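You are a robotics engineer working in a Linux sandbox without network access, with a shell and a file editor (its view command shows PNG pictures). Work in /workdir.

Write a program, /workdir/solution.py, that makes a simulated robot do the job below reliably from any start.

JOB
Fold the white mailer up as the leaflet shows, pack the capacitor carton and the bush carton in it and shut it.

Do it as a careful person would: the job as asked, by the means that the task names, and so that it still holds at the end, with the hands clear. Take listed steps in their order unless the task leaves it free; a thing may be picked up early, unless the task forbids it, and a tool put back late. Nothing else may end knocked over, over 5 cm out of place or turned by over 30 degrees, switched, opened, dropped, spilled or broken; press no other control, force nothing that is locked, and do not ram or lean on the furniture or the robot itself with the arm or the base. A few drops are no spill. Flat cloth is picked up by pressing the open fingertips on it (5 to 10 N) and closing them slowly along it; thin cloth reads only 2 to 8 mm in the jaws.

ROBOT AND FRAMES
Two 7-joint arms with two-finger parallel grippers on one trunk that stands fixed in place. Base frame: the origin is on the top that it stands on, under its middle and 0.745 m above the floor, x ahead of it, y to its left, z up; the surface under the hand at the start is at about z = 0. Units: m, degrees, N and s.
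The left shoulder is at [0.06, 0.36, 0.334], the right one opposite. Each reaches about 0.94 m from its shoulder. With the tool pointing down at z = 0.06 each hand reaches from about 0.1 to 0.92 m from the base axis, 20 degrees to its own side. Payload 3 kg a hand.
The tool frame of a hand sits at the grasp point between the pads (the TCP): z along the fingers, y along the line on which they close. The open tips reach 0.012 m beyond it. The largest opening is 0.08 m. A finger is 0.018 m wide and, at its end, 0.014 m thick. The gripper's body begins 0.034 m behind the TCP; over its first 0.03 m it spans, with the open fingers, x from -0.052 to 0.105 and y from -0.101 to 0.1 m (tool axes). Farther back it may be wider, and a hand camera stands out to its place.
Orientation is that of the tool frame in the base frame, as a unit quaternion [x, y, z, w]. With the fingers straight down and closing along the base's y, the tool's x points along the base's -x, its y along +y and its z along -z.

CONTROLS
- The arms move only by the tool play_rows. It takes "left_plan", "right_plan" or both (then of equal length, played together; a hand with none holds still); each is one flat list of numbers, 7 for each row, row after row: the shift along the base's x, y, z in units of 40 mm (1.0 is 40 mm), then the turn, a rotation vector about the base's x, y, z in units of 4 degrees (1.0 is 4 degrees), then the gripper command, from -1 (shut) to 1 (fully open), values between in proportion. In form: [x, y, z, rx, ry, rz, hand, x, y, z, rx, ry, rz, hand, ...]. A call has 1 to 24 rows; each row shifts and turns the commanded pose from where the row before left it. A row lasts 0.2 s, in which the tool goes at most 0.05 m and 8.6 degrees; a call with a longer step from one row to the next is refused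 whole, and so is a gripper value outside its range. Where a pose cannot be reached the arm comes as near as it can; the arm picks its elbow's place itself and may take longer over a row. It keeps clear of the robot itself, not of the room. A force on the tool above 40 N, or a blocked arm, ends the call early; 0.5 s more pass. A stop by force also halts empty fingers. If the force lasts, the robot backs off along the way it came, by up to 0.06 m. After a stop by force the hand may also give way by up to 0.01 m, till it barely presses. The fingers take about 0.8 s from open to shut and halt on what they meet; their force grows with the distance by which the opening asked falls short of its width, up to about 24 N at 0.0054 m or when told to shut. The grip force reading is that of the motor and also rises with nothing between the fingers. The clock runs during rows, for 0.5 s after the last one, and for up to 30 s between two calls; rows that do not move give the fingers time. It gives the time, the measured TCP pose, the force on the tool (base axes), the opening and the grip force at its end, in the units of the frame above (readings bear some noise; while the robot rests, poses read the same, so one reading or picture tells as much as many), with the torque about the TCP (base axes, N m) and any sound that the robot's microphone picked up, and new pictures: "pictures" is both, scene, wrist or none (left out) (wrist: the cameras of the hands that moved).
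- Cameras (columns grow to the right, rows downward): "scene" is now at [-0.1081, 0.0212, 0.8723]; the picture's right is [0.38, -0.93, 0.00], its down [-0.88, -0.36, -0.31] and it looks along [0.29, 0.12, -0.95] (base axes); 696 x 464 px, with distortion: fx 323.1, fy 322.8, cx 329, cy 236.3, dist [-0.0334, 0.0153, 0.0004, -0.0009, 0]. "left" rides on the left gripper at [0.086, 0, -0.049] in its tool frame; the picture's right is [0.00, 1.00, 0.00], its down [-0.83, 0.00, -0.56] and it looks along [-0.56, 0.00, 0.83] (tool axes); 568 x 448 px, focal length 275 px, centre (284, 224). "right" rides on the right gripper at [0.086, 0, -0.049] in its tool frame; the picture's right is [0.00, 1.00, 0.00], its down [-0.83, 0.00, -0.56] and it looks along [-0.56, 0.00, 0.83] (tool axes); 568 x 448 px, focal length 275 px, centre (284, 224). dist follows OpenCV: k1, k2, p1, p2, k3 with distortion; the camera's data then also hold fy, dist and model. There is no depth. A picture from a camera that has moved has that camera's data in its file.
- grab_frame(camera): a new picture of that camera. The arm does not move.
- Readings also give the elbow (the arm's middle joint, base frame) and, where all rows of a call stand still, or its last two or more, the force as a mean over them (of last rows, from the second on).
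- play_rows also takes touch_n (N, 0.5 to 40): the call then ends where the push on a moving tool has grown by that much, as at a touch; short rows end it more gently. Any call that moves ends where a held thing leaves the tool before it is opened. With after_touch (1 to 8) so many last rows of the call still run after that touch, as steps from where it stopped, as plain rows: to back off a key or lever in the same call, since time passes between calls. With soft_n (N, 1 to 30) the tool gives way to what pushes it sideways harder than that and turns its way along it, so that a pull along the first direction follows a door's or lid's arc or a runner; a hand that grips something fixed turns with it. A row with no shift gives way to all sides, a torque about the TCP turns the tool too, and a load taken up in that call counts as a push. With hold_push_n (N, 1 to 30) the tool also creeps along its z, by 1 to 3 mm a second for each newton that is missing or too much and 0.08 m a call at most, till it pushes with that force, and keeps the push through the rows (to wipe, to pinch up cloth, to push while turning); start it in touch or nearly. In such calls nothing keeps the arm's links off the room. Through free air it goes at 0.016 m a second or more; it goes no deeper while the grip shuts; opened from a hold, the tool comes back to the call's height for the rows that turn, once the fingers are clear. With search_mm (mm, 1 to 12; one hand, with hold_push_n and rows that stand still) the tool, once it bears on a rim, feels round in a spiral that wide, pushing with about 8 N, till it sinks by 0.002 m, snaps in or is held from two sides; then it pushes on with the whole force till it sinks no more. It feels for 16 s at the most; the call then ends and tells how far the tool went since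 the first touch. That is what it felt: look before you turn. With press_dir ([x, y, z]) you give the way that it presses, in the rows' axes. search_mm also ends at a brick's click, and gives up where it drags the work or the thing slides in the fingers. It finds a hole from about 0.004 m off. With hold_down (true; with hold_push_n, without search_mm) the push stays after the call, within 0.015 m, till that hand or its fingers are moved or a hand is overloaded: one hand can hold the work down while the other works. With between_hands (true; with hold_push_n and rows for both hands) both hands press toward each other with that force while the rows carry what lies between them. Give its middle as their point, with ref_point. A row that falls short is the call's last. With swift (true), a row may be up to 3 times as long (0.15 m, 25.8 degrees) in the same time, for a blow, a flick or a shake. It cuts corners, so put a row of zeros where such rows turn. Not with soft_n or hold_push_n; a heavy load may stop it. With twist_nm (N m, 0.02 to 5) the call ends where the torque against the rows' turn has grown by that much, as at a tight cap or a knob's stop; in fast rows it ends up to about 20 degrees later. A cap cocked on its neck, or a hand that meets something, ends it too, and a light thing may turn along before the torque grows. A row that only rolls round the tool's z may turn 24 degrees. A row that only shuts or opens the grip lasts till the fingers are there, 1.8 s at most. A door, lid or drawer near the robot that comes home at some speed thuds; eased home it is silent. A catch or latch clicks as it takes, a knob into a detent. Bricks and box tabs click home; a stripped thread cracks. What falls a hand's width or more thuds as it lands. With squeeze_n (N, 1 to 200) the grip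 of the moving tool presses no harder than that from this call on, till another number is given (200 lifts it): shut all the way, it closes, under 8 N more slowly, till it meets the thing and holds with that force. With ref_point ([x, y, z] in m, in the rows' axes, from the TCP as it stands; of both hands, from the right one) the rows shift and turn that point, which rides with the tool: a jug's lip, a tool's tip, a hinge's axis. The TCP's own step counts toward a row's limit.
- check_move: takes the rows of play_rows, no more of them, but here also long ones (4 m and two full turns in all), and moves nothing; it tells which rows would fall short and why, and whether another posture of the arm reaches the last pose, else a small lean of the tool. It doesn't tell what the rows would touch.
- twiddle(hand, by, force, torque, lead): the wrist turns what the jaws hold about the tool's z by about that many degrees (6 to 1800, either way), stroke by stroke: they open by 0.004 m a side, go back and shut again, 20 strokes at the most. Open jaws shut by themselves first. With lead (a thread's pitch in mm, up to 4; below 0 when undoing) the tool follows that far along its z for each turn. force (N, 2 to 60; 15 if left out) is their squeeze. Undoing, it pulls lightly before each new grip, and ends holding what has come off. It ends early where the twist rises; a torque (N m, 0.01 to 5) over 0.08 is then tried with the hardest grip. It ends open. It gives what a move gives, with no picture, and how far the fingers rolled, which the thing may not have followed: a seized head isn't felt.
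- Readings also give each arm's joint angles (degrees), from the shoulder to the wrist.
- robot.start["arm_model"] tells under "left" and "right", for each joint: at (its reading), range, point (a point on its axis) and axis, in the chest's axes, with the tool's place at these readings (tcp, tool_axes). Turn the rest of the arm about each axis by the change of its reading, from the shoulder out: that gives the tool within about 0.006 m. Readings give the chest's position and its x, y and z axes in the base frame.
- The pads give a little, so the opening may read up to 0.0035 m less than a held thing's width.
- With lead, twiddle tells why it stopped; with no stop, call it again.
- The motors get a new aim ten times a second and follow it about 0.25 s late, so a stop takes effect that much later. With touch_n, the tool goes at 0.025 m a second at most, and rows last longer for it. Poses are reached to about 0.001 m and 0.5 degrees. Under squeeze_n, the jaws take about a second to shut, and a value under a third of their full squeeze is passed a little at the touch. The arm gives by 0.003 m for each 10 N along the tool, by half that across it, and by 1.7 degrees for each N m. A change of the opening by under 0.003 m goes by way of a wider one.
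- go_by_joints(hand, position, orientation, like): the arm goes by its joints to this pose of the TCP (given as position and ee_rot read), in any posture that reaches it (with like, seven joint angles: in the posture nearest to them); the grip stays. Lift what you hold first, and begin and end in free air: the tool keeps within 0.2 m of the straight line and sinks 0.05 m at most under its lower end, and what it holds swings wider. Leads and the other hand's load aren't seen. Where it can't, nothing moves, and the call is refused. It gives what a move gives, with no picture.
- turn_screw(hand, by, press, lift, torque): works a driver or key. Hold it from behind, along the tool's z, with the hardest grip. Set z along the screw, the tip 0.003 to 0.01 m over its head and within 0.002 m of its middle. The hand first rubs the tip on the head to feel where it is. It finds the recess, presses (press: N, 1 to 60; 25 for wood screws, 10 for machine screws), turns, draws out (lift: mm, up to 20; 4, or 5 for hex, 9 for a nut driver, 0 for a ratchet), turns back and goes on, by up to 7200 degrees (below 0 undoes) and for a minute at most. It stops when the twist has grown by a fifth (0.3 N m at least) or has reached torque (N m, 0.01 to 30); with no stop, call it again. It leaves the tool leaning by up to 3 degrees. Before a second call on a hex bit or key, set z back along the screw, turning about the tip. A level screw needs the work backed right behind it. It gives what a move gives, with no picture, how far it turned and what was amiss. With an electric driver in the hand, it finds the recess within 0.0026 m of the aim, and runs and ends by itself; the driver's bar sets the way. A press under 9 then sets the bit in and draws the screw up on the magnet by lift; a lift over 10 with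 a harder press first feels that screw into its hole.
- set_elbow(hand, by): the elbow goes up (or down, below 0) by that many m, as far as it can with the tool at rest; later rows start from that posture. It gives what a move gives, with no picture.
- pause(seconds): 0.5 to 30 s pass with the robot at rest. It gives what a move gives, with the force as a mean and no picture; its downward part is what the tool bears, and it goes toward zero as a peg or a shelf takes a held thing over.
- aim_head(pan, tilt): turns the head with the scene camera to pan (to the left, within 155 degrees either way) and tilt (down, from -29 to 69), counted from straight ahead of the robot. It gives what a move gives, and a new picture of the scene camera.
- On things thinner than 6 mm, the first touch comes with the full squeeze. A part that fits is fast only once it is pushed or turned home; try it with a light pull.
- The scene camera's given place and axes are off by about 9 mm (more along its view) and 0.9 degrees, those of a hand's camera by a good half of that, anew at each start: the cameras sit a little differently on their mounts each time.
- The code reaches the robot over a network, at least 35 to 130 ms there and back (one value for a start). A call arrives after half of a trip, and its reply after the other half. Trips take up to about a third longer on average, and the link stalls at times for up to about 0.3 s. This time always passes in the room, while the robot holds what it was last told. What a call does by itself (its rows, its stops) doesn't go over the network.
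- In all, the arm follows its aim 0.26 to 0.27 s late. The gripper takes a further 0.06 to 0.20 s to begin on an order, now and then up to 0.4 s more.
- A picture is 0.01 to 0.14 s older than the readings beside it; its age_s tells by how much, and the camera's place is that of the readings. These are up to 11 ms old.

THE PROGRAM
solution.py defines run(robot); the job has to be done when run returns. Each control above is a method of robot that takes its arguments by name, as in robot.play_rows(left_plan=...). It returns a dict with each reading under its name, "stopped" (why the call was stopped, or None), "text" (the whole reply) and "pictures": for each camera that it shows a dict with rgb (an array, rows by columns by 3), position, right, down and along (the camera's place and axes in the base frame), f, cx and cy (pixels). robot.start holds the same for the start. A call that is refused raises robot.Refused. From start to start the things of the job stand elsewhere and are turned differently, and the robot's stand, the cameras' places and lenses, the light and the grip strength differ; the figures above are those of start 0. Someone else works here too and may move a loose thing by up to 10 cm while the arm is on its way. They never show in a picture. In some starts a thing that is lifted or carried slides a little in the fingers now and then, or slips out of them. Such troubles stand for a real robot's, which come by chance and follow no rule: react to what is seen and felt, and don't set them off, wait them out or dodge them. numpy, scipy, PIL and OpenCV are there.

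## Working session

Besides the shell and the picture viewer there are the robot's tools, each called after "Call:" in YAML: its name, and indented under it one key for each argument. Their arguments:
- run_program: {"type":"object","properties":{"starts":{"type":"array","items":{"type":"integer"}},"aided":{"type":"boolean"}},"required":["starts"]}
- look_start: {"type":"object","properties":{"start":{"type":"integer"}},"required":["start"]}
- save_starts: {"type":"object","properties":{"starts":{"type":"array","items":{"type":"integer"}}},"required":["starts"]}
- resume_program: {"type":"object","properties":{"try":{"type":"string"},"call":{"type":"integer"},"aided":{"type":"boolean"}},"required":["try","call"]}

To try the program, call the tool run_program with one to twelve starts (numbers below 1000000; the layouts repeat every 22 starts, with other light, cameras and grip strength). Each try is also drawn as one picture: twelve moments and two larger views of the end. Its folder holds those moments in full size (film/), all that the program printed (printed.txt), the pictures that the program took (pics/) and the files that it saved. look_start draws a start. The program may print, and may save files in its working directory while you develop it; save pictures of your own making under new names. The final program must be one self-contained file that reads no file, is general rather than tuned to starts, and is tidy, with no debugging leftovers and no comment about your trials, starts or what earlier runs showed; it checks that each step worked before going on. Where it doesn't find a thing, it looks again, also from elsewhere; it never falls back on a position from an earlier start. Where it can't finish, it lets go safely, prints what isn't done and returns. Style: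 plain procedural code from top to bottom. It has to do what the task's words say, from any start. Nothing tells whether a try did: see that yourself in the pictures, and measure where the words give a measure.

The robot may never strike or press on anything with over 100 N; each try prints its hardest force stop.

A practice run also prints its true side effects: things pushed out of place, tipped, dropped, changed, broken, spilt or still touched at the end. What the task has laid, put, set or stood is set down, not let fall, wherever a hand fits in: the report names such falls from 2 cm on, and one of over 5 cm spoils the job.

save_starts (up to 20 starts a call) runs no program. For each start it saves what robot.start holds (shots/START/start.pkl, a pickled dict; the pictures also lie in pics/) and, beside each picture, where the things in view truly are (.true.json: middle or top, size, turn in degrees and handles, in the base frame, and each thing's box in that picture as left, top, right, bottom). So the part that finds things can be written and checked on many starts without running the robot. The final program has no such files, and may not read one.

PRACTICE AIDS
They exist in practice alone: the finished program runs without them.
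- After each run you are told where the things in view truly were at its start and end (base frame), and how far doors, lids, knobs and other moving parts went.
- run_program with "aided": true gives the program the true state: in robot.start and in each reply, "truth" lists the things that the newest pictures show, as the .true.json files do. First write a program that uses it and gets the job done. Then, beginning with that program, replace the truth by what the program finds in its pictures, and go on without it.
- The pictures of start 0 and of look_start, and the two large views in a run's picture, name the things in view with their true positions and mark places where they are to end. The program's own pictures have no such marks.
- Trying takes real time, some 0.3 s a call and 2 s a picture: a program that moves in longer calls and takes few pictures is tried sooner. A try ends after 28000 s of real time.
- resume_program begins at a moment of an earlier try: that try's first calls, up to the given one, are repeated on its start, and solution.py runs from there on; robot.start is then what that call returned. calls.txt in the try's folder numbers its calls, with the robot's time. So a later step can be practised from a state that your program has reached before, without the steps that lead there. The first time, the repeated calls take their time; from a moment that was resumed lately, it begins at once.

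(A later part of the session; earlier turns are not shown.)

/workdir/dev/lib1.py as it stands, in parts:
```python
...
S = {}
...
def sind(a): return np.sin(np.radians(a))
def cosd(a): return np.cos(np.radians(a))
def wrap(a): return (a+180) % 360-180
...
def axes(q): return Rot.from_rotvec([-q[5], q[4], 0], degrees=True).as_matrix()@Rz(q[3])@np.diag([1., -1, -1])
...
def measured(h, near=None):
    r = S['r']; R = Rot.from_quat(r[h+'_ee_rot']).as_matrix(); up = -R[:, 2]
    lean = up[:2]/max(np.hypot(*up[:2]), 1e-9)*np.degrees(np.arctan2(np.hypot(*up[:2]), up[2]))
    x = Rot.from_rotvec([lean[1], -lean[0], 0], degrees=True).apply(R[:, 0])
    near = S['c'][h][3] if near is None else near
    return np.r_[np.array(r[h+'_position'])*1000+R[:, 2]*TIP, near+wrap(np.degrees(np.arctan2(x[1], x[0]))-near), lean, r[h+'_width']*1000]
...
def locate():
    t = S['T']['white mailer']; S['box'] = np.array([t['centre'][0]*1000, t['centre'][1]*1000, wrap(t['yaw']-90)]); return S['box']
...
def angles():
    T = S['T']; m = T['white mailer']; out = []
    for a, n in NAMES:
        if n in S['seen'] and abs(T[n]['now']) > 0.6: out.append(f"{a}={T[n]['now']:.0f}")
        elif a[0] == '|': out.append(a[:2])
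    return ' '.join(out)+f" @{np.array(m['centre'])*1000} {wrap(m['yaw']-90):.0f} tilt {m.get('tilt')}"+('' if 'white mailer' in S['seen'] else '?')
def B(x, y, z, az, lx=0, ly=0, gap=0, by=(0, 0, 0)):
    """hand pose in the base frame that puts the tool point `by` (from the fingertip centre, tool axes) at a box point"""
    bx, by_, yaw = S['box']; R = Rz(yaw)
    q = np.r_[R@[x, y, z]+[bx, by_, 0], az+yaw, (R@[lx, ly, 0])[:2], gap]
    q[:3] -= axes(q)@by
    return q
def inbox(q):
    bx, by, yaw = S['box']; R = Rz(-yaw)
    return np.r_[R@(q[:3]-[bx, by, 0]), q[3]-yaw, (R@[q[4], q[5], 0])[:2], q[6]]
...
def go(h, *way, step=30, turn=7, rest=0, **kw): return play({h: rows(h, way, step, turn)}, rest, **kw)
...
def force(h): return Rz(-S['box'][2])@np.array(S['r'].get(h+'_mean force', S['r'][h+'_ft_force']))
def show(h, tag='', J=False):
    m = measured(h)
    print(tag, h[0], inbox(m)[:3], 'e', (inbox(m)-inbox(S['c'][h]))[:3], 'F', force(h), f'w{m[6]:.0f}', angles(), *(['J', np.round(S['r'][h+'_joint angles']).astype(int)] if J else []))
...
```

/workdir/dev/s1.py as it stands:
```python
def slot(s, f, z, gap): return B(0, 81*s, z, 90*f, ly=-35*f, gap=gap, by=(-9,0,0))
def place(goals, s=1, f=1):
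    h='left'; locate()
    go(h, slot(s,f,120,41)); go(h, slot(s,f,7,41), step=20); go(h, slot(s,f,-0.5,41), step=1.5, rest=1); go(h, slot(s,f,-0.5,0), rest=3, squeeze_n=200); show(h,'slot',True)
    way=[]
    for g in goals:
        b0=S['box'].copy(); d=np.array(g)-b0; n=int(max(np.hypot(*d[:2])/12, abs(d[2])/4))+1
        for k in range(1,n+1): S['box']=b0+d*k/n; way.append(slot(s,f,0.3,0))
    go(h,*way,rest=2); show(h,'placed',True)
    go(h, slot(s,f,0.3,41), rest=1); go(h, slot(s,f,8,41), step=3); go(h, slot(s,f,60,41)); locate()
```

Call:
run_program:
  starts: [0]
  aided: true

```text
start 0: the program ran to its end; ended at 20 s after 9 calls; force stops 1, the hardest at 40 N; side effects: none; picture: runs/027_start0/film.png
truly, at the start (base frame, m): white mailer middle [0.19, -0.055, 0.002], turned 111.0 degrees; capacitor carton middle [0.035, 0.228, 0.009], turned -47.0 degrees; white mailer inside top [0.187, -0.057, 0.003], turned 111.0 degrees; bush carton middle [0.17, 0.215, 0.009], turned -129.0 degrees; mailer leaflet middle [0.495, -0.199, 0.133], turned -80.0 degrees; yellow t-shirt middle [0.311, 0.308, 0.032], its own corners (two of the hem, then the upper outer ends) [[0.29, 0.365, 0.001], [0.337, 0.315, 0.001], [0.301, 0.202, 0.004], [0.275, 0.28, 0.001]], the middle of its top edge [0.278, 0.293, 0.059], 18% lying open; switch base leaflet middle [0.579, 0.662, 0.468], turned -90.0 degrees; green shorts middle [0.601, 0.264, 0.031], its own corners (two of the hem, then the upper outer ends) [[0.638, 0.233, 0.001], [0.675, 0.33, 0.002], [0.484, 0.33, 0.002], [0.559, 0.211, 0.002]], the middle of its top edge [0.5, 0.178, 0.001], 22% lying open; white mailer left front ear middle [0.304, -0.127, 0.002], turned to -0.0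 degrees (shut 90.0, open 0.0); white mailer front wall middle [0.267, -0.026, 0.002], turned to 0.0 degrees (shut 90.0, open 0.0); white mailer right front ear middle [0.227, 0.075, 0.002], turned to -0.0 degrees (shut 90.0, open 0.0); white mailer left outer wall middle [0.233, -0.165, 0.002], turned to -0.0 degrees (shut 90.0, open 0.0); white mailer left wall top middle [0.245, -0.196, 0.002], turned to 0.0 degrees (shut 90.0, open 0.0); white mailer left inner wall middle [0.256, -0.226, 0.002], turned to 0.0 degrees (shut 90.0, open 0.0)
truly, at the end (base frame, m): white mailer middle [0.197, -0.054, 0.002], turned 111.0 degrees; capacitor carton middle [0.035, 0.228, 0.009], turned -47.0 degrees; white mailer inside top [0.194, -0.055, 0.003], turned 111.0 degrees; bush carton middle [0.17, 0.215, 0.009], turned -129.0 degrees; white mailer front wall middle [0.273, -0.024, 0.002], turned to 0.2 degrees (shut 90.0, open 0.0); white mailer left front ear middle [0.312, -0.125, 0.002], turned to 0.1 degrees (shut 90.0, open 0.0); white mailer left outer wall middle [0.24, -0.163, 0.002], turned to 0.0 degrees (shut 90.0, open 0.0); white mailer left wall top middle [0.252, -0.194, 0.002], turned to -0.0 degrees (shut 90.0, open 0.0); white mailer right front ear middle [0.233, 0.076, 0.002], turned to 0.0 degrees (shut 90.0, open 0.0); white mailer back wall middle [0.121, -0.084, 0.002], turned to -0.0 degrees (shut 90.0, open 0.0); white mailer left inner wall middle [0.264, -0.224, 0.002], turned to -0.0 degrees (shut 90.0, open 0.0); white mailer left back ear middle [0.162, -0.183, 0.002], turned to 0.0 degrees (shut 90.0, open 0.0); white mailer right outer wall middle [0.154, 0.056, 0.002], turned to 0.2 degrees (shut 90.0, open 0.0); white mailer right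 wall top middle [0.142, 0.087, 0.002], turned to -0.0 degrees (shut 90.0, open 0.0); white mailer right back ear middle [0.083, 0.018, 0.002], turned to 0.2 degrees (shut 90.0, open 0.0); white mailer right inner wall middle [0.13, 0.117, 0.002], turned to -0.0 degrees (shut 90.0, open 0.0)
truly, parts that move: white mailer left front ear turns from 90 (shut) to 0 (open) degrees: -0 at the start, -0 to 0.1 on the way, 0.1 at the end; white mailer front wall turns from 90 (shut) to 0 (open) degrees: 0 at the start, 0 to 0.2 on the way, 0.2 at the end; white mailer right front ear turns from 90 (shut) to 0 (open) degrees: -0 at the start, -0 to -0 on the way, 0 at the end; white mailer left outer wall turns from 90 (shut) to 0 (open) degrees: -0 at the start, -0 to -0 on the way, 0 at the end; white mailer left wall top turns from 90 (shut) to 0 (open) degrees: 0 at the start, 0 to 0 on the way, -0 at the end; white mailer left inner wall turns from 90 (shut) to 0 (open) degrees: 0 at the start, 0 to 0 on the way, -0 at the end; white mailer back wall turns from 90 (shut) to 0 (open) degrees: -0 at the start, -0 to -0 on the way, -0 at the end; white mailer right outer wall turns from 90 (shut) to 0 (open) degrees: -0 at the start, -0 to 0.2 on the way, 0.2 at the end
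press l [ 77.2 -35.7   1.6] e [-0.3 -0.7  6.1] F [ 1.6  6.1 19.6] w80 |+ |- @[190. -55.   2.] 21 tilt 0 J [ 42  29  16 139 -25  15  11]
   !! ['stopped in row 1 (left hand): the force on the tool passed its limit at 40 N (the readings are from after the stop); the commanded pose is now the measured one']
sq l [ 75.3 -35.8   1.8] e [0. 0. 0.] F [0.8 0.3 3. ] w73 |+ |- @[189. -56.   2.] 21 tilt 0
tilt 30 W68 l [ 65.3 -34.4  19.3] e [ 0.3  0.6 -0.2] F [ 1.  -0.6  0.2] w25 |+ |- @[198. -53.   2.] 21 tilt 0
open l [ 63.8 -34.1  30.4] e [-1.1  0.9  0.4] F [0.2 0.1 1.1] w80 |+ |- @[198. -54.   2.] 21 tilt 0 J [ 81  25 -10 136 -54  33  52]
rest l [ 75.4 -35.3  70.7] e [-2.1 -0.3  0.7] F [ 0.6  0.1 -0.2] w80 |+ |- @[197. -54.   2.] 21 tilt 0
```

```bash
cd /workdir && cat > dev/s2.py <<'EOF'
def pry(h, hinge, out, L, az, top=30, sq=12, back=12, press=8.5, step=3, name=None, stops=(), l0=0.5):
    """one-handed lift: hinge=(x,y) box, out=direction deg, L flap length; az=out+-90"""
    e=np.array([cosd(out),sind(out)]); s=np.sign(sind(az-out))
    d=back+14
    def P(lam,z,w,gap,off=0):
        return B(*(np.array(hinge)-(d-off)*e),z,az,*(-lam*e),gap=gap,by=(0,-s*(w/2+14),0))
    W=lambda lam: d*cosd(lam)+np.sqrt(L*L-(d*sind(lam))**2)-14
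    w=W(0)
    go(h,P(0,70,w,w,4)); go(h,P(0,8,w,w,4)); go(h,P(-1.5,3.5,w,w,4),P(-1.5,3.5,w,w,-1),step=1.5); show(h,'near')
    go(h,P(l0,3-press,w,w,-1),step=1.5,rest=1); show(h,'press',True)
    if go(h,P(l0,3-press,w,0,-1),step=1,rest=2,squeeze_n=sq):
        show(h,'sq')
        a=l0
        for b in (*stops,top):
            go(h,*[P(l,3-press,W(l),0,-1) for l in np.linspace(a,b,int(np.ceil((b-a)/step))+1)[1:]]); show(h,f'tilt {b} W{W(b):.0f}'); a=b
    q=S['c'][h].copy(); q[2]+=press+3; q[6]=80
    go(h,q,rest=2); show(h,'open',True)
    go(h,P(0,70,80,80)); show(h,'rest')
EOF
cat dev/lib1.py dev/s1.py dev/s2.py > solution.py; cat >> solution.py <<'EOF'
def main():
    A,H='left','right'
    go(H,[400,-480,330,-180,0,0,80])
    pry(A,(52.5,-35),0,58.5,90,sq=10,stops=(6,12,20))
EOF
```

```text
(no output)
```

Call:
run_program:
  starts: [0]
  aided: true

```text
start 0: the program ran to its end; ended at 29 s after 13 calls; force stops 0; side effects: none; picture: runs/028_start0/film.png
truly, at the start (base frame, m): white mailer middle [0.19, -0.055, 0.002], turned 111.0 degrees; capacitor carton middle [0.035, 0.228, 0.009], turned -47.0 degrees; white mailer inside top [0.187, -0.057, 0.003], turned 111.0 degrees; bush carton middle [0.17, 0.215, 0.009], turned -129.0 degrees; mailer leaflet middle [0.495, -0.199, 0.133], turned -80.0 degrees; yellow t-shirt middle [0.311, 0.308, 0.032], its own corners (two of the hem, then the upper outer ends) [[0.29, 0.365, 0.001], [0.337, 0.315, 0.001], [0.301, 0.202, 0.004], [0.275, 0.28, 0.001]], the middle of its top edge [0.278, 0.293, 0.059], 18% lying open; switch base leaflet middle [0.579, 0.662, 0.468], turned -90.0 degrees; green shorts middle [0.601, 0.264, 0.031], its own corners (two of the hem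, then the upper outer ends) [[0.638, 0.233, 0.001], [0.675, 0.33, 0.002], [0.484, 0.33, 0.002], [0.559, 0.211, 0.002]], the middle of its top edge [0.5, 0.178, 0.001], 22% lying open; white mailer left front ear middle [0.304, -0.127, 0.002], turned to -0.0 degrees (shut 90.0, open 0.0); white mailer front wall middle [0.267, -0.026, 0.002], turned to 0.0 degrees (shut 90.0, open 0.0); white mailer right front ear middle [0.227, 0.075, 0.002], turned to -0.0 degrees (shut 90.0, open 0.0); white mailer left outer wall middle [0.233, -0.165, 0.002], turned to -0.0 degrees (shut 90.0, open 0.0); white mailer left wall top middle [0.245, -0.196, 0.002], turned to 0.0 degrees (shut 90.0, open 0.0); white mailer left inner wall middle [0.256, -0.226, 0.002], turned to 0.0 degrees (shut 90.0, open 0.0)
truly, at the end (base frame, m): white mailer middle [0.205, -0.051, 0.002], turned 112.0 degrees; capacitor carton middle [0.035, 0.228, 0.009], turned -47.0 degrees; white mailer inside top [0.201, -0.053, 0.003], turned 112.0 degrees; bush carton middle [0.17, 0.215, 0.009], turned -129.0 degrees; white mailer front wall middle [0.281, -0.021, 0.002], turned to 0.3 degrees (shut 90.0, open 0.0); white mailer left front ear middle [0.32, -0.121, 0.002], turned to 0.1 degrees (shut 90.0, open 0.0); white mailer left outer wall middle [0.249, -0.161, 0.002], turned to 0.0 degrees (shut 90.0, open 0.0); white mailer left wall top middle [0.261, -0.191, 0.002], turned to -0.0 degrees (shut 90.0, open 0.0); white mailer right front ear middle [0.239, 0.079, 0.002], turned to 0.0 degrees (shut 90.0, open 0.0); white mailer back wall middle [0.129, -0.082, 0.002], turned to -0.0 degrees (shut 90.0, open 0.0); white mailer right outer wall middle [0.161, 0.058, 0.002], turned to 0.0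 degrees (shut 90.0, open 0.0); white mailer left back ear middle [0.17, -0.181, 0.002], turned to 0.0 degrees (shut 90.0, open 0.0); white mailer left inner wall middle [0.273, -0.221, 0.002], turned to -0.0 degrees (shut 90.0, open 0.0); white mailer right wall top middle [0.148, 0.089, 0.002], turned to 0.0 degrees (shut 90.0, open 0.0); white mailer right back ear middle [0.09, 0.019, 0.002], turned to 0.0 degrees (shut 90.0, open 0.0); white mailer right inner wall middle [0.136, 0.119, 0.002], turned to 0.0 degrees (shut 90.0, open 0.0)
truly, parts that move: white mailer left front ear turns from 90 (shut) to 0 (open) degrees: -0 at the start, -0 to 0.1 on the way, 0.1 at the end; white mailer front wall turns from 90 (shut) to 0 (open) degrees: 0 at the start, 0 to 0.3 on the way, 0.3 at the end; white mailer right front ear turns from 90 (shut) to 0 (open) degrees: -0 at the start, -0 to -0 on the way, 0 at the end; white mailer left outer wall turns from 90 (shut) to 0 (open) degrees: -0 at the start, -0 to -0 on the way, 0 at the end; white mailer left wall top turns from 90 (shut) to 0 (open) degrees: 0 at the start, 0 to 0 on the way, -0 at the end; white mailer left inner wall turns from 90 (shut) to 0 (open) degrees: 0 at the start, 0 to 0 on the way, -0 at the end; white mailer back wall turns from 90 (shut) to 0 (open) degrees: -0 at the start, -0 to -0 on the way, -0 at the end; white mailer right outer wall turns from 90 (shut) to 0 (open) degrees: -0 at the start, -0 to 0.1 on the way, 0 at the end
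near l [ 74.1 -34.9   2.6] e [-0.7  0.1  0.4] F [-0.2  0.8  0.4] w70 |+ |- @[188. -56.   2.] 21 tilt 0
press l [ 74.7 -35.    2.1] e [-0.1  0.   7.2] F [-0.1  4.2 19.2] w70 |+ |- @[188. -56.   2.] 21 tilt 0 J [ 43  29  15 139 -26  15  12]
sq l [ 74.3 -35.1   2.2] e [-0.4 -0.1  7.3] F [ 0.5  4.1 18.8] w69 |+ |- @[188. -56.   2.] 21 tilt 0
tilt 6 W70 l [ 72.4 -34.7   5.3] e [-2.   0.3  5.7] F [-4.6  3.7 21.4] w44 |+ |- @[196. -54.   2.] 21 tilt 0
tilt 12 W70 l [ 71.5 -35.4   8.1] e [-1.8 -0.4  3.5] F [-2.4 -0.1  7.3] w26 |+ |- @[201. -52.   2.] 22 tilt 0
tilt 20 W68 l [ 71.1 -34.1  11.6] e [0.4 0.9 0.7] F [0.4 0.7 1.7] w0 |+ |- @[205. -51.   2.] 22 tilt 0
tilt 30 W66 l [ 65.8 -34.1  19.5] e [-0.2  0.9  1.6] F [-0.7 -0.9  0.4] w0 |+ |- @[205. -51.   2.] 22 tilt 0
open l [ 66.8 -33.1  30.3] e [0.8 1.9 0.9] F [-0.2 -0.2  0.5] w80 |+ |- @[205. -51.   2.] 22 tilt 0 J [ 80  25 -10 136 -53  33  51]
rest l [ 80.6 -32.8  70.5] e [0.1 2.2 0.5] F [ 0.7 -0.3 -0.2] w80 |+ |- @[205. -51.   2.] 22 tilt 0
```

```bash
cd /workdir && cat dev/lib1.py dev/s1.py > solution.py; cat >> solution.py <<'EOF'
def main():
    h,H='left','right'
    go(H,[400,-480,330,-180,0,0,80])
    hinge=(52.5,-35); e=np.array([1.,0]); s=1; az=90; L=58.5; d=26; press=10
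    def P(lam,z,w,gap,off=0):
        return B(*(np.array(hinge)-(d-off)*e),z,az,*(-lam*e),gap=gap,by=(0,-s*(w/2+14),0))
    W=lambda lam: d*cosd(lam)+np.sqrt(L*L-(d*sind(lam))**2)-14
    w=W(0)
    def rep(t):
        m=measured(h); c=m[:3]+axes(m)@[0,m[6]/2,0]; i=m[:3]+axes(m)@[0,-m[6]/2-7,0]; a=S['T']['front wall']['now']
        print(t,f"t{S['r']['time_s']:.1f} zo {c[2]:.2f} zi {i[2]:.2f} edge {L*sind(a):.2f} w {m[6]:.1f} ff {S['r']['left_finger_force']} F",force(h),'T',np.round(S['r']['left_wrist_torque'],2).tolist(), 'lean',inbox(m)[4:6])
    for sq in (12,200):
        locate()
        go(h,P(0,70,w,w,4)); go(h,P(0,8,w,w,4)); go(h,P(-1.5,3.5,w,w,4),P(-1.5,3.5,w,w,-1),step=1.5); rep('near')
        go(h,P(-1,3-press,w,w,-1),step=1.5,rest=1); rep('press')
        go(h,P(-1,3-press,w,0,-1),step=1,rest=2,squeeze_n=sq); rep('sq')
        for l in (0,1,2,3,4,5,6,8,10):
            go(h,P(l,3-press,W(l),0,-1)); rep(l)
            if S['r']['left_width']<0.055: break
        q=S['c'][h].copy(); q[2]+=press+3; q[6]=80
        go(h,q,rest=2)
EOF
```

```text
(no output)
```

Call:
run_program:
  starts: [0]
  aided: true

```text
start 0: the program ran to its end; ended at 43 s after 27 calls; force stops 3, the hardest at 40 N; side effects: none; picture: runs/029_start0/film.png
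truly, at the start (base frame, m): white mailer middle [0.19, -0.055, 0.002], turned 111.0 degrees; capacitor carton middle [0.035, 0.228, 0.009], turned -47.0 degrees; white mailer inside top [0.187, -0.057, 0.003], turned 111.0 degrees; bush carton middle [0.17, 0.215, 0.009], turned -129.0 degrees; mailer leaflet middle [0.495, -0.199, 0.133], turned -80.0 degrees; yellow t-shirt middle [0.311, 0.308, 0.032], its own corners (two of the hem, then the upper outer ends) [[0.29, 0.365, 0.001], [0.337, 0.315, 0.001], [0.301, 0.202, 0.004], [0.275, 0.28, 0.001]], the middle of its top edge [0.278, 0.293, 0.059], 18% lying open; switch base leaflet middle [0.579, 0.662, 0.468], turned -90.0 degrees; green shorts middle [0.601, 0.264, 0.031], its own corners (two of the hem, then the upper outer ends) [[0.638, 0.233, 0.001], [0.675, 0.33, 0.002], [0.484, 0.33, 0.002], [0.559, 0.211, 0.002]], the middle of its top edge [0.5, 0.178, 0.001], 22% lying open; white mailer left front ear middle [0.304, -0.127, 0.002], turned to -0.0 degrees (shut 90.0, open 0.0); white mailer front wall middle [0.267, -0.026, 0.002], turned to 0.0 degrees (shut 90.0, open 0.0); white mailer right front ear middle [0.227, 0.075, 0.002], turned to -0.0 degrees (shut 90.0, open 0.0); white mailer left outer wall middle [0.233, -0.165, 0.002], turned to -0.0 degrees (shut 90.0, open 0.0); white mailer left wall top middle [0.245, -0.196, 0.002], turned to 0.0 degrees (shut 90.0, open 0.0); white mailer left inner wall middle [0.256, -0.226, 0.002], turned to 0.0 degrees (shut 90.0, open 0.0)
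truly, at the end (base frame, m): white mailer middle [0.184, -0.062, 0.002], turned 110.0 degrees; capacitor carton middle [0.035, 0.228, 0.009], turned -47.0 degrees; white mailer inside top [0.18, -0.063, 0.003], turned 110.0 degrees; bush carton middle [0.17, 0.215, 0.009], turned -129.0 degrees; white mailer left front ear middle [0.297, -0.135, 0.002], turned to 1.3 degrees (shut 90.0, open 0.0); white mailer left outer wall middle [0.225, -0.172, 0.002], turned to 0.1 degrees (shut 90.0, open 0.0); white mailer right front ear middle [0.222, 0.068, 0.002], turned to 0.5 degrees (shut 90.0, open 0.0); white mailer left wall top middle [0.236, -0.203, 0.002], turned to -0.0 degrees (shut 90.0, open 0.0); white mailer back wall middle [0.107, -0.09, 0.002], turned to -0.0 degrees (shut 90.0, open 0.0); white mailer left inner wall middle [0.248, -0.233, 0.002], turned to -0.0 degrees (shut 90.0, open 0.0); white mailer right outer wall middle [0.143, 0.049, 0.002], turned to 0.1 degrees (shut 90.0, open 0.0); white mailer left back ear middle [0.146, -0.191, 0.002], turned to 0.3 degrees (shut 90.0, open 0.0); white mailer right wall top middle [0.131, 0.08, 0.002], turned to -0.0 degrees (shut 90.0, open 0.0); white mailer right back ear middle [0.071, 0.012, 0.002], turned to 0.1 degrees (shut 90.0, open 0.0); white mailer right inner wall middle [0.12, 0.11, 0.002], turned to -0.0 degrees (shut 90.0, open 0.0); white mailer lid middle [0.031, -0.118, 0.002], turned to 0.0 degrees (shut 90.0, open 0.0)
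truly, parts that move: white mailer left front ear turns from 90 (shut) to 0 (open) degrees: -0 at the start, -0 to 1.3 on the way, 1.3 at the end; white mailer front wall turns from 90 (shut) to 0 (open) degrees: 0 at the start, 0 to 10 on the way, 0.1 at the end; white mailer right front ear turns from 90 (shut) to 0 (open) degrees: -0 at the start, -0 to 0.5 on the way, 0.5 at the end; white mailer left outer wall turns from 90 (shut) to 0 (open) degrees: -0 at the start, -0 to 0.2 on the way, 0.1 at the end; white mailer left wall top turns from 90 (shut) to 0 (open) degrees: 0 at the start, 0 to 0 on the way, -0 at the end; white mailer left inner wall turns from 90 (shut) to 0 (open) degrees: 0 at the start, 0 to 0 on the way, -0 at the end; white mailer back wall turns from 90 (shut) to 0 (open) degrees: -0 at the start, -0 to -0 on the way, -0 at the end; white mailer right outer wall turns from 90 (shut) to 0 (open) degrees: -0 at the start, -0 to 0.1 on the way, 0.1 at the end
 70.1 ff 0.2 F [-0.2  0.8  0.4] T [0.01, 0.01, -0.01] lean [1.2 0. ]
press t15.0 zo 0.52 zi 2.91 edge 0.00 w 70.1 ff 0.7 F [-0.4  4.5 21.7] T [-0.04, 0.31, -0.01] lean [1.8 0.2]
   !! ['stopped in row 1 (left hand): the force on the tool passed its limit at 40 N (the readings are from after the stop); the commanded pose is now the measured one']
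sq t15.8 zo 1.05 zi 4.05 edge 0.51 w 69.2 ff 0.0 F [ 0.   7.7 26.9] T [0.0, 0.02, -0.01] lean [2.3 0.2]
0 t17.1 zo 1.60 zi 2.71 edge 0.71 w 65.3 ff 10.9 F [-2.2  8.5 27.2] T [-0.2, 0.95, -0.25] lean [0.9 0.3]
1 t17.9 zo 2.57 zi 2.64 edge 1.74 w 65.2 ff 11.7 F [-3.3  8.7 26. ] T [-0.22, 1.04, -0.24] lean [0.1 0.3]
2 t18.6 zo 3.67 zi 2.63 edge 2.96 w 64.9 ff 11.0 F [ 0.2  7.8 24.4] T [-0.16, 0.99, -0.26] lean [-0.8  0.4]
3 t19.4 zo 4.79 zi 2.39 edge 4.08 w 64.9 ff 11.1 F [-2.1  9.1 24. ] T [-0.2, 1.0, -0.23] lean [-1.9  0.4]
4 t20.1 zo 5.82 zi 2.49 edge 5.00 w 65.1 ff 10.8 F [-2.9  8.7 25.1] T [-0.19, 1.04, -0.29] lean [-2.6  0.4]
5 t20.9 zo 7.39 zi 2.39 edge 6.52 w 65.0 ff 10.6 F [-3.   6.9 23.7] T [-0.33, 1.0, -0.22] lean [-4.   0.3]
6 t21.7 zo 8.38 zi 2.31 edge 7.43 w 64.5 ff 10.0 F [-1.8  5.6 23.7] T [-0.26, 1.07, -0.26] lean [-4.9  0.4]
8 t22.9 zo 11.04 zi 2.29 edge 10.16 w 64.1 ff 11.4 F [ 1.1  4.  19.7] T [-0.22, 0.95, -0.27] lean [-7.1  0.6]
   !! ['stopped in row 1 (left hand): the force on the tool passed its limit at 40 N (the readings are from after the stop); the commanded pose is now the measured one']
10 t24.8 zo 13.68 zi 3.93 edge 0.20 w 56.3 ff 0.0 F [2.9 0.1 5.5] T [-0.09, 0.12, 0.03] lean [-8.9  0.7]
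near t30.2 zo 1.49 zi 3.06 edge 0.20 w 69.5 ff 0.1 F [1.7 0.6 5.5] T [-0.05, 0.16, -0.02] lean [1.2 0.1]
press t32.4 zo 0.15 zi 2.48 edge 0.10 w 69.5 ff 0.0 F [ 2.6 10.4 33.5] T [-0.03, 0.58, -0.03] lean [1.7 0.1]
sq t38.3 zo 0.48 zi 2.54 edge 0.20 w 63.0 ff 23.9 F [ 8.7  6.2 31.5] T [-0.29, 0.88, 0.03] lean [1.7 0.2]
0 t39.2 zo 1.42 zi 2.49 edge 1.23 w 62.6 ff 23.8 F [ 9.4  6.  30. ] T [-0.24, 0.88, -0.04] lean [0.9 0.3]
1 t39.9 zo 2.55 zi 2.43 edge 2.35 w 61.8 ff 23.8 F [ 8.   6.4 30.6] T [-0.26, 0.92, -0.08] lean [-0.1  0.3]
2 t40.7 zo 4.03 zi 2.63 edge 3.78 w 61.2 ff 24.1 F [ 9.2  4.2 26.9] T [-0.28, 0.88, -0.09] lean [-1.2  0.3]
   !! ['stopped in row 1 (left hand): the force on the tool passed its limit at 40 N (the readings are from after the stop); the commanded pose is now the measured one']
3 t42.0 zo 4.46 zi 3.19 edge 0.10 w 51.7 ff 0.0 F [0.7 0.1 1.1] T [0.02, 0.02, -0.01] lean [-1.2 -0. ]
```

```bash
cd /workdir && cat dev/lib1.py dev/s1.py > solution.py; cat >> solution.py <<'EOF'
def main():
    h,H='left','right'
    go(H,[400,-480,330,-180,0,0,80])
    hinge=(52.5,-35); e=np.array([1.,0]); s=1; az=90; L=58.5; d=29; press=9
    def P(lam,z,w,gap,off=0):
        return B(*(np.array(hinge)-(d-off)*e),z,az,*(-lam*e),gap=gap,by=(0,-s*(w/2+14),0))
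    W=lambda lam: d*cosd(lam)+np.sqrt(L*L-(d*sind(lam))**2)-14
    w=W(0)
    def rep(t):
        m=measured(h); c=m[:3]+axes(m)@[0,m[6]/2,0]; i=m[:3]+axes(m)@[0,-m[6]/2-14,0]; a=S['T']['front wall']['now']
        print(t,f"zo {c[2]:.2f} zi {i[2]:.2f} edge {L*sind(a):.2f} w {m[6]:.1f} ff {S['r']['left_finger_force']} F",force(h),'T',np.round(S['r']['left_wrist_torque'],2).tolist(), 'lean',inbox(m)[4:6])
    for sq in (12,):
        locate()
        go(h,P(0,70,w,w,4)); go(h,P(0,8,w,w,4)); go(h,P(-1.5,3.5,w,w,4),P(-1.5,3.5,w,w,-1.5),step=1.5); rep('near')
        go(h,P(-1,3-press,w,w,-1.5),step=1.5,rest=1); rep('press')
        go(h,P(-1,3-press,w,w-4,-2.5),step=1,rest=2); rep('w-4')
        go(h,P(-1,3-press,w,0,-3.5),step=1,rest=2,squeeze_n=sq); rep('sq')
        for l in (2,4,6,8,10,12,15,18,22,26,30):
            go(h,P(l,3-press,W(l),0,-3.5),turn=2); rep(l)
            if S['r']['left_width']<0.05: break
        q=S['c'][h].copy(); q[2]+=press+3; q[6]=80
        go(h,q,rest=2); rep('rest')
EOF
```

```text
(no output)
```

Call:
run_program:
  starts: [0]
  aided: true

```text
start 0: the program ran to its end; ended at 32 s after 12 calls; force stops 1, the hardest at 40 N; side effects: none; picture: runs/030_start0/film.png
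truly, at the start (base frame, m): white mailer middle [0.19, -0.055, 0.002], turned 111.0 degrees; capacitor carton middle [0.035, 0.228, 0.009], turned -47.0 degrees; white mailer inside top [0.187, -0.057, 0.003], turned 111.0 degrees; bush carton middle [0.17, 0.215, 0.009], turned -129.0 degrees; mailer leaflet middle [0.495, -0.199, 0.133], turned -80.0 degrees; yellow t-shirt middle [0.311, 0.308, 0.032], its own corners (two of the hem, then the upper outer ends) [[0.29, 0.365, 0.001], [0.337, 0.315, 0.001], [0.301, 0.202, 0.004], [0.275, 0.28, 0.001]], the middle of its top edge [0.278, 0.293, 0.059], 18% lying open; switch base leaflet middle [0.579, 0.662, 0.468], turned -90.0 degrees; green shorts middle [0.601, 0.264, 0.031], its own corners (two of the hem, then the upper outer ends) [[0.638, 0.233, 0.001], [0.675, 0.33, 0.002], [0.484, 0.33, 0.002], [0.559, 0.211, 0.002]], the middle of its top edge [0.5, 0.178, 0.001], 22% lying open; white mailer left front ear middle [0.304, -0.127, 0.002], turned to -0.0 degrees (shut 90.0, open 0.0); white mailer front wall middle [0.267, -0.026, 0.002], turned to 0.0 degrees (shut 90.0, open 0.0); white mailer right front ear middle [0.227, 0.075, 0.002], turned to -0.0 degrees (shut 90.0, open 0.0); white mailer left outer wall middle [0.233, -0.165, 0.002], turned to -0.0 degrees (shut 90.0, open 0.0); white mailer left wall top middle [0.245, -0.196, 0.002], turned to 0.0 degrees (shut 90.0, open 0.0); white mailer left inner wall middle [0.256, -0.226, 0.002], turned to 0.0 degrees (shut 90.0, open 0.0)
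truly, at the end (base frame, m): white mailer middle [0.186, -0.057, 0.002], turned 110.0 degrees; capacitor carton middle [0.035, 0.228, 0.009], turned -47.0 degrees; white mailer inside top [0.182, -0.058, 0.003], turned 110.0 degrees; bush carton middle [0.17, 0.215, 0.009], turned -129.0 degrees; white mailer front wall middle [0.262, -0.029, 0.002], turned to 0.8 degrees (shut 90.0, open 0.0); white mailer left front ear middle [0.299, -0.13, 0.002], turned to 0.0 degrees (shut 90.0, open 0.0); white mailer left outer wall middle [0.227, -0.168, 0.002], turned to 0.0 degrees (shut 90.0, open 0.0); white mailer left wall top middle [0.238, -0.198, 0.002], turned to -0.0 degrees (shut 90.0, open 0.0); white mailer right front ear middle [0.224, 0.072, 0.002], turned to 0.2 degrees (shut 90.0, open 0.0); white mailer back wall middle [0.109, -0.085, 0.002], turned to -0.0 degrees (shut 90.0, open 0.0); white mailer left inner wall middle [0.249, -0.229, 0.002], turned to -0.0 degrees (shut 90.0, open 0.0); white mailer right outer wall middle [0.145, 0.054, 0.002], turned to 0.1 degrees (shut 90.0, open 0.0); white mailer left back ear middle [0.148, -0.186, 0.002], turned to 0.0 degrees (shut 90.0, open 0.0); white mailer right wall top middle [0.133, 0.085, 0.002], turned to -0.0 degrees (shut 90.0, open 0.0); white mailer right back ear middle [0.073, 0.016, 0.002], turned to 0.0 degrees (shut 90.0, open 0.0); white mailer right inner wall middle [0.122, 0.115, 0.002], turned to -0.0 degrees (shut 90.0, open 0.0)
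truly, parts that move: white mailer left front ear turns from 90 (shut) to 0 (open) degrees: -0 at the start, -0 to -0 on the way, 0 at the end; white mailer front wall turns from 90 (shut) to 0 (open) degrees: 0 at the start, 0 to 3 on the way, 0.8 at the end; white mailer right front ear turns from 90 (shut) to 0 (open) degrees: -0 at the start, -0 to 0.2 on the way, 0.2 at the end; white mailer left outer wall turns from 90 (shut) to 0 (open) degrees: -0 at the start, -0 to 0.5 on the way, 0 at the end; white mailer left wall top turns from 90 (shut) to 0 (open) degrees: 0 at the start, 0 to 0 on the way, -0 at the end; white mailer left inner wall turns from 90 (shut) to 0 (open) degrees: 0 at the start, 0 to 0 on the way, -0 at the end; white mailer back wall turns from 90 (shut) to 0 (open) degrees: -0 at the start, -0 to 0.1 on the way, -0 at the end; white mailer right outer wall turns from 90 (shut) to 0 (open) degrees: -0 at the start, -0 to 0.1 on the way, 0.1 at the end
near zo 1.70 zi 3.61 edge -0.00 w 74.1 ff 0.0 F [-0.4  0.8  0.4] T [0.01, 0.01, -0.01] lean [1.2 0. ]
press zo 0.48 zi 3.16 edge 0.00 w 74.1 ff 0.2 F [ 2.6  4.8 21.5] T [-0.05, 0.3, -0.08] lean [1.7 0.1]
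w-4 zo 0.55 zi 3.07 edge 0.00 w 73.4 ff 9.3 F [ 4.6  5.6 21.4] T [-0.06, 0.36, -0.06] lean [1.7 0. ]
sq zo 0.49 zi 3.15 edge 0.00 w 73.3 ff 11.8 F [ 7.1  6.5 24.2] T [0.03, 0.42, -0.08] lean [1.7 0.1]
2 zo 3.40 zi 2.44 edge 3.06 w 72.4 ff 12.0 F [ 5.7  4.9 20.1] T [-0.25, 0.76, -0.09] lean [-0.6  0.1]
   !! ['stopped in row 2 (left hand): the force on the tool passed its limit at 40 N (the readings are from after the stop); the commanded pose is now the measured one']
4 zo 4.40 zi 2.50 edge 0.82 w 71.5 ff 0.1 F [ 1.8  4.4 14. ] T [-0.1, 0.52, -0.13] lean [-1.3  0.2]
6 zo 6.99 zi 1.81 edge 0.82 w 41.2 ff 2.0 F [-5.9  0.1 14.3] T [-0.11, 0.51, 0.11] lean [-5.4  0.3]
rest zo 16.59 zi 6.45 edge 0.82 w 79.9 ff 0.1 F [-0.1 -0.   0.1] T [0.0, 0.0, 0.03] lean [-6.2 -0.1]
```

```bash
cd /workdir && cat dev/lib1.py dev/s1.py > solution.py; cat >> solution.py <<'EOF'
def pose(p,R,gap,near):
    up=-R[:,2]
    lean = up[:2]/max(np.hypot(*up[:2]), 1e-9)*np.degrees(np.arctan2(np.hypot(*up[:2]), up[2]))
    x = Rot.from_rotvec([lean[1], -lean[0], 0], degrees=True).apply(R[:, 0])
    return np.r_[p, near+wrap(np.degrees(np.arctan2(x[1], x[0]))-near), lean, gap]
def main():
    h,H='left','right'
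    go(H,[400,-480,330,-180,0,0,80])
    hinge=(52.5,-35); e=np.array([1.,0]); s=1; az=90; L=58.5; d=29; press=10
    def P(lam,z,w,gap,off=0):
        q=pose([0,0,0],Rot.from_euler('y',-lam,degrees=True).as_matrix()@axes([0,0,0,az,0,-12]),0,az)
        return B(*(np.array(hinge)-(d-off)*e),z,*q[3:6],gap=gap,by=(-9,-s*(w/2+14),0))
    W=lambda lam: d*cosd(lam)+np.sqrt(L*L-(d*sind(lam))**2)-14
    w=W(0)
    def rep(t):
        m=measured(h); c=m[:3]+axes(m)@[-9,m[6]/2,0]; i=m[:3]+axes(m)@[-9,-m[6]/2-14,0]; a=S['T']['front wall']['now']
        print(t,f"zo {c[2]:.2f} zi {i[2]:.2f} edge {L*sind(a):.2f} w {m[6]:.1f} ff {S['r']['left_finger_force']} F",force(h),'T',np.round(S['r']['left_wrist_torque'],2).tolist(), 'lean',inbox(m)[4:6])
    for sq in (12,):
        locate()
        go(h,P(0,70,w,w,4)); go(h,P(0,8,w,w,4)); go(h,P(-1.5,3.5,w,w,4),P(-1.5,3.5,w,w,-1.5),step=1.5); rep('near')
        go(h,P(-1,3-press,w,w,-1.5),step=1.5,rest=1); rep('press')
        go(h,P(-1,3-press,w,w-4,-2.5),step=1,rest=2); rep('w-4')
        go(h,P(-1,3-press,w,0,-3.5),step=1,rest=2,squeeze_n=sq); rep('sq')
        for l in (2,4,6,8,10,12,15,18,22,26,30):
            ok=go(h,P(l,3-press,W(l),0,-3.5),turn=2); rep(l)
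            if S['r']['left_width']<0.05 or not ok: break
        q=S['c'][h].copy(); q[2]+=press+3; q[6]=80
        go(h,q,rest=2); rep('rest')
EOF
```

```text
(no output)
```

Call:
run_program:
  starts: [0]
  aided: true

```text
start 0: the program ran to its end; ended at 31 s after 12 calls; force stops 1, the hardest at 40 N; side effects: none; picture: runs/031_start0/film.png
truly, at the start (base frame, m): white mailer middle [0.19, -0.055, 0.002], turned 111.0 degrees; capacitor carton middle [0.035, 0.228, 0.009], turned -47.0 degrees; white mailer inside top [0.187, -0.057, 0.003], turned 111.0 degrees; bush carton middle [0.17, 0.215, 0.009], turned -129.0 degrees; mailer leaflet middle [0.495, -0.199, 0.133], turned -80.0 degrees; yellow t-shirt middle [0.311, 0.308, 0.032], its own corners (two of the hem, then the upper outer ends) [[0.29, 0.365, 0.001], [0.337, 0.315, 0.001], [0.301, 0.202, 0.004], [0.275, 0.28, 0.001]], the middle of its top edge [0.278, 0.293, 0.059], 18% lying open; switch base leaflet middle [0.579, 0.662, 0.468], turned -90.0 degrees; green shorts middle [0.601, 0.264, 0.031], its own corners (two of the hem, then the upper outer ends) [[0.638, 0.233, 0.001], [0.675, 0.33, 0.002], [0.484, 0.33, 0.002], [0.559, 0.211, 0.002]], the middle of its top edge [0.5, 0.178, 0.001], 22% lying open; white mailer left front ear middle [0.304, -0.127, 0.002], turned to -0.0 degrees (shut 90.0, open 0.0); white mailer front wall middle [0.267, -0.026, 0.002], turned to 0.0 degrees (shut 90.0, open 0.0); white mailer right front ear middle [0.227, 0.075, 0.002], turned to -0.0 degrees (shut 90.0, open 0.0); white mailer left outer wall middle [0.233, -0.165, 0.002], turned to -0.0 degrees (shut 90.0, open 0.0); white mailer left wall top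 middle [0.245, -0.196, 0.002], turned to 0.0 degrees (shut 90.0, open 0.0); white mailer left inner wall middle [0.256, -0.226, 0.002], turned to 0.0 degrees (shut 90.0, open 0.0)
truly, at the end (base frame, m): white mailer middle [0.179, -0.062, 0.002], turned 110.0 degrees; capacitor carton middle [0.035, 0.228, 0.009], turned -47.0 degrees; white mailer inside top [0.175, -0.063, 0.003], turned 110.0 degrees; bush carton middle [0.17, 0.215, 0.009], turned -129.0 degrees; white mailer front wall middle [0.256, -0.034, 0.002], turned to 0.2 degrees (shut 90.0, open 0.0); white mailer left front ear middle [0.291, -0.136, 0.002], turned to 0.1 degrees (shut 90.0, open 0.0); white mailer left outer wall middle [0.218, -0.173, 0.002], turned to 0.2 degrees (shut 90.0, open 0.0); white mailer right front ear middle [0.218, 0.067, 0.002], turned to 0.0 degrees (shut 90.0, open 0.0); white mailer left wall top middle [0.229, -0.204, 0.002], turned to -0.0 degrees (shut 90.0, open 0.0); white mailer right outer wall middle [0.139, 0.049, 0.002], turned to 0.1 degrees (shut 90.0, open 0.0); white mailer back wall middle [0.101, -0.089, 0.002], turned to 0.0 degrees (shut 90.0, open 0.0); white mailer left inner wall middle [0.24, -0.234, 0.002], turned to -0.0 degrees (shut 90.0, open 0.0); white mailer left back ear middle [0.139, -0.191, 0.002], turned to 0.0 degrees (shut 90.0, open 0.0); white mailer right wall top middle [0.128, 0.08, 0.002], turned to 0.0 degrees (shut 90.0, open 0.0); white mailer right back ear middle [0.067, 0.013, 0.002], turned to 0.0 degrees (shut 90.0, open 0.0); white mailer right inner wall middle [0.117, 0.111, 0.002], turned to 0.0 degrees (shut 90.0, open 0.0)
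truly, parts that move: white mailer left front ear turns from 90 (shut) to 0 (open) degrees: -0 at the start, -0 to 0.1 on the way, 0.1 at the end; white mailer front wall turns from 90 (shut) to 0 (open) degrees: 0 at the start, 0 to 5.7 on the way, 0.2 at the end; white mailer right front ear turns from 90 (shut) to 0 (open) degrees: -0 at the start, -0 to -0 on the way, 0 at the end; white mailer left outer wall turns from 90 (shut) to 0 (open) degrees: -0 at the start, -0 to 0.3 on the way, 0.2 at the end; white mailer left wall top turns from 90 (shut) to 0 (open) degrees: 0 at the start, 0 to 0 on the way, -0 at the end; white mailer left inner wall turns from 90 (shut) to 0 (open) degrees: 0 at the start, 0 to 0 on the way, -0 at the end; white mailer back wall turns from 90 (shut) to 0 (open) degrees: -0 at the start, -0 to -0 on the way, 0 at the end; white mailer right outer wall turns from 90 (shut) to 0 (open) degrees: -0 at the start, -0 to 0.1 on the way, 0.1 at the end
near zo 1.24 zi 3.51 edge 0.00 w 74.1 ff 0.2 F [0.6 0.1 0.2] T [-0.01, 0.03, 0.02] lean [  1.5 -12.1]
press zo 0.52 zi 2.88 edge 0.00 w 74.1 ff 0.1 F [-1.7 11.2 27.2] T [-0.18, 0.3, -0.07] lean [  1.5 -11.9]
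w-4 zo 0.53 zi 2.83 edge 0.00 w 73.5 ff 11.0 F [ 1.6 10.7 27.1] T [-0.16, 0.39, 0.04] lean [  1.4 -12.1]
sq zo 0.53 zi 2.91 edge 0.00 w 73.4 ff 10.6 F [ 4.4  8.3 26.2] T [-0.19, 0.34, 0.01] lean [  1.5 -11.8]
2 zo 2.99 zi 2.36 edge 2.65 w 73.1 ff 10.5 F [ 4.9  7.3 23.5] T [-0.4, 0.87, -0.03] lean [ -0.5 -11.7]
4 zo 6.24 zi 2.01 edge 5.81 w 73.1 ff 11.3 F [ 6.7  7.8 23.6] T [-0.41, 0.9, -0.1] lean [ -2.8 -11.5]
   !! ['stopped in row 1 (left hand): the force on the tool passed its limit at 40 N (the readings are from after the stop); the commanded pose is now the measured one']
6 zo 6.72 zi 2.49 edge 0.20 w 72.1 ff 0.0 F [2.1 0.3 4.1] T [-0.09, 0.2, -0.06] lean [ -2.8 -11.7]
rest zo 21.18 zi 15.47 edge 0.20 w 80.1 ff 0.0 F [ 0.1  0.1 -0.2] T [0.01, 0.02, -0.04] lean [ -3.5 -11.7]
```

```bash
cd /workdir
cat > dev/s2.py <<'EOF'
def lift(h, hinge, out, L, top, over=4, step=5, z0=0.2, name=None, az=None, stops=(), lean=0):
    e=np.array([cosd(out),sind(out)]); az=out if az is None else az; s=np.sign(cosd(az-out))
    def P(a,r,z=z0): return B(*(np.array(hinge)+r*cosd(a)*e),z+r*sind(a),az,*(lean*e),gap=0,by=(-9*s,0,0))
    def rep(t):
        m=measured(h); c=inbox(np.r_[m[:3]+axes(m)@[-9*s,0,0],m[3:]]); a=S['T'][name]['now']
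        print(t,f"corner {c[:3]} edge {L*sind(a):.1f} F",force(h),angles())
    go(h,P(0,L+6,70)); go(h,P(0,L+6,6)); go(h,P(0,L+6),step=1.2,rest=1); rep('down')
    go(h,P(0,L-over),step=1.5,rest=2); rep('push')
    a=0
    for b in (*stops,top):
        go(h,*[P(l,L-over) for l in np.linspace(a,b,int(np.ceil((b-a)/step))+1)[1:]]); rep(b); a=b
    go(h,P(top,L+15),step=5,rest=1); rep('rest')
EOF
cat dev/lib1.py dev/s1.py dev/s2.py > solution.py; cat >> solution.py <<'EOF'
def main():
    A,H='right','left'
    go(A,[420,-150,300,-90,0,0,0],[400,-100,250,21,0,0,0]); show(A,'',True)
    go(H,B(-25,-10,100,180,gap=70),B(-25,-10,7,180,gap=70)); go(H,B(-25,-10,-5,180,gap=70),step=1.2,rest=2); show(H,'hold',True)
    lift(A,(52.5,-20),0,58.5,50,name='front wall',stops=(5,10,20,35)); show(A,'',True)
EOF
```

```text
(no output)
```

Call:
run_program:
  starts: [0]
  aided: true

```text
start 0: the program ran to its end; ended at 32 s after 15 calls; force stops 1, the hardest at 40 N; side effects: spares mailer is still touched; picture: runs/032_start0/film.png
truly, at the start (base frame, m): white mailer middle [0.19, -0.055, 0.002], turned 111.0 degrees; capacitor carton middle [0.035, 0.228, 0.009], turned -47.0 degrees; white mailer inside top [0.187, -0.057, 0.003], turned 111.0 degrees; bush carton middle [0.17, 0.215, 0.009], turned -129.0 degrees; mailer leaflet middle [0.495, -0.199, 0.133], turned -80.0 degrees; yellow t-shirt middle [0.311, 0.308, 0.032], its own corners (two of the hem, then the upper outer ends) [[0.29, 0.365, 0.001], [0.337, 0.315, 0.001], [0.301, 0.202, 0.004], [0.275, 0.28, 0.001]], the middle of its top edge [0.278, 0.293, 0.059], 18% lying open; switch base leaflet middle [0.579, 0.662, 0.468], turned -90.0 degrees; green shorts middle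 [0.601, 0.264, 0.031], its own corners (two of the hem, then the upper outer ends) [[0.638, 0.233, 0.001], [0.675, 0.33, 0.002], [0.484, 0.33, 0.002], [0.559, 0.211, 0.002]], the middle of its top edge [0.5, 0.178, 0.001], 22% lying open; white mailer left front ear middle [0.304, -0.127, 0.002], turned to -0.0 degrees (shut 90.0, open 0.0); white mailer front wall middle [0.267, -0.026, 0.002], turned to 0.0 degrees (shut 90.0, open 0.0); white mailer right front ear middle [0.227, 0.075, 0.002], turned to -0.0 degrees (shut 90.0, open 0.0); white mailer left outer wall middle [0.233, -0.165, 0.002], turned to -0.0 degrees (shut 90.0, open 0.0); white mailer left wall top middle [0.245, -0.196, 0.002], turned to 0.0 degrees (shut 90.0, open 0.0); white mailer left inner wall middle [0.256, -0.226, 0.002], turned to 0.0 degrees (shut 90.0, open 0.0)
truly, at the end (base frame, m): white mailer middle [0.187, -0.057, 0.002], turned 111.0 degrees; capacitor carton middle [0.035, 0.228, 0.009], turned -47.0 degrees; bush carton middle [0.17, 0.215, 0.009], turned -129.0 degrees; white mailer back wall middle [0.11, -0.086, 0.002], turned to 0.0 degrees (shut 90.0, open 0.0); white mailer front wall middle [0.263, -0.028, 0.002], turned to 0.3 degrees (shut 90.0, open 0.0); white mailer left outer wall middle [0.229, -0.168, 0.002], turned to 0.0 degrees (shut 90.0, open 0.0); white mailer left back ear middle [0.15, -0.187, 0.002], turned to 0.0 degrees (shut 90.0, open 0.0); white mailer left front ear middle [0.301, -0.129, 0.002], turned to 0.0 degrees (shut 90.0, open 0.0); white mailer right outer wall middle [0.145, 0.053, 0.002], turned to 0.2 degrees (shut 90.0, open 0.0); white mailer right back ear middle [0.073, 0.015, 0.002], turned to 0.0 degrees (shut 90.0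, open 0.0); white mailer lid middle [0.035, -0.115, 0.002], turned to -0.0 degrees (shut 90.0, open 0.0); white mailer left wall top middle [0.241, -0.198, 0.002], turned to -0.0 degrees (shut 90.0, open 0.0); white mailer right front ear middle [0.224, 0.072, 0.002], turned to 0.0 degrees (shut 90.0, open 0.0); white mailer right wall top middle [0.133, 0.084, 0.002], turned to -0.0 degrees (shut 90.0, open 0.0); white mailer left lid wing middle [0.07, -0.207, 0.002], turned to 0.0 degrees (shut 90.0, open 0.0); white mailer left inner wall middle [0.252, -0.228, 0.002], turned to -0.0 degrees (shut 90.0, open 0.0)
truly, parts that move: white mailer left front ear turns from 90 (shut) to 0 (open) degrees: -0 at the start, -0 to -0 on the way, 0 at the end; white mailer front wall turns from 90 (shut) to 0 (open) degrees: 0 at the start, 0 to 0.3 on the way, 0.3 at the end; white mailer right front ear turns from 90 (shut) to 0 (open) degrees: -0 at the start, -0 to -0 on the way, 0 at the end; white mailer left outer wall turns from 90 (shut) to 0 (open) degrees: -0 at the start, -0 to -0 on the way, 0 at the end; white mailer left wall top turns from 90 (shut) to 0 (open) degrees: 0 at the start, 0 to 0 on the way, -0 at the end; white mailer left inner wall turns from 90 (shut) to 0 (open) degrees: 0 at the start, 0 to 0 on the way, -0 at the end; white mailer left back ear turns from 90 (shut) to 0 (open) degrees: 0 at the start, 0 to 0 on the way, 0 at the end; white mailer back wall turns from 90 (shut) to 0 (open) degrees: -0 at the start, -0 to -0 on the way, 0 at the end
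 r [ 179.9 -116.3  250.4] e [-0.1  1.   0.4] F [-0.6  1.3 -0.3] w0 |+ |- @[190. -55.   2.] 21 tilt 0 J [  54  -16  -16  146   -6   49 -159]
hold l [-24.9 -10.7   2.7] e [ 0.1 -0.7  7.7] F [-0.8  5.5 21.6] w71 |+ |- @[191. -55.   2.] 21 tilt 0 J [ 69  25   5 144 -12  11 105]
down corner [116.3 -20.3   1.7] edge 0.0 F [-2.5  0.4  4.5] |+ |- @[191. -55.   2.] 21 tilt 0
   !! ['stopped in row 8 (left hand): the force on the tool passed its limit at 40 N (the readings are from after the stop); the commanded pose is now the measured one']
push corner [110.8 -21.2   0.2] edge 0.3 F [0.1 0.1 0.5] |+ |- @[189. -56.   2.] 21 tilt 0
5 corner [105.3 -21.4   4.1] edge 0.3 F [-0.2 -0.6 -0.3] |+ |- @[187. -57.   2.] 21 tilt 0
10 corner [104.3 -21.1   8.9] edge 0.3 F [-0.3 -0.5  1. ] |+ |- @[187. -57.   2.] 21 tilt 0
20 corner [103.4 -20.3  17.2] edge 0.3 F [ 0.4  0.5 -0.9] |+ |- @[187. -57.   2.] 21 tilt 0
35 corner [ 98.  -20.5  30.5] edge 0.3 F [ 0.6  0.5 -0.1] |+ |- @[187. -57.   2.] 21 tilt 0
50 corner [ 87.6 -20.7  41.4] edge 0.3 F [-0.9 -0.2 -0.4] |+ |- @[187. -57.   2.] 21 tilt 0
rest corner [ 99.8 -21.5  57. ] edge 0.3 F [0.  0.3 0.3] |+ |- @[187. -57.   2.] 21 tilt 0
 r [108.8 -21.5  57. ] e [ 0.1 -1.5  0.5] F [0.  0.3 0.3] w0 |+ |- @[187. -57.   2.] 21 tilt 0 J [ 146  -57 -105  147  -82   55  -95]
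```

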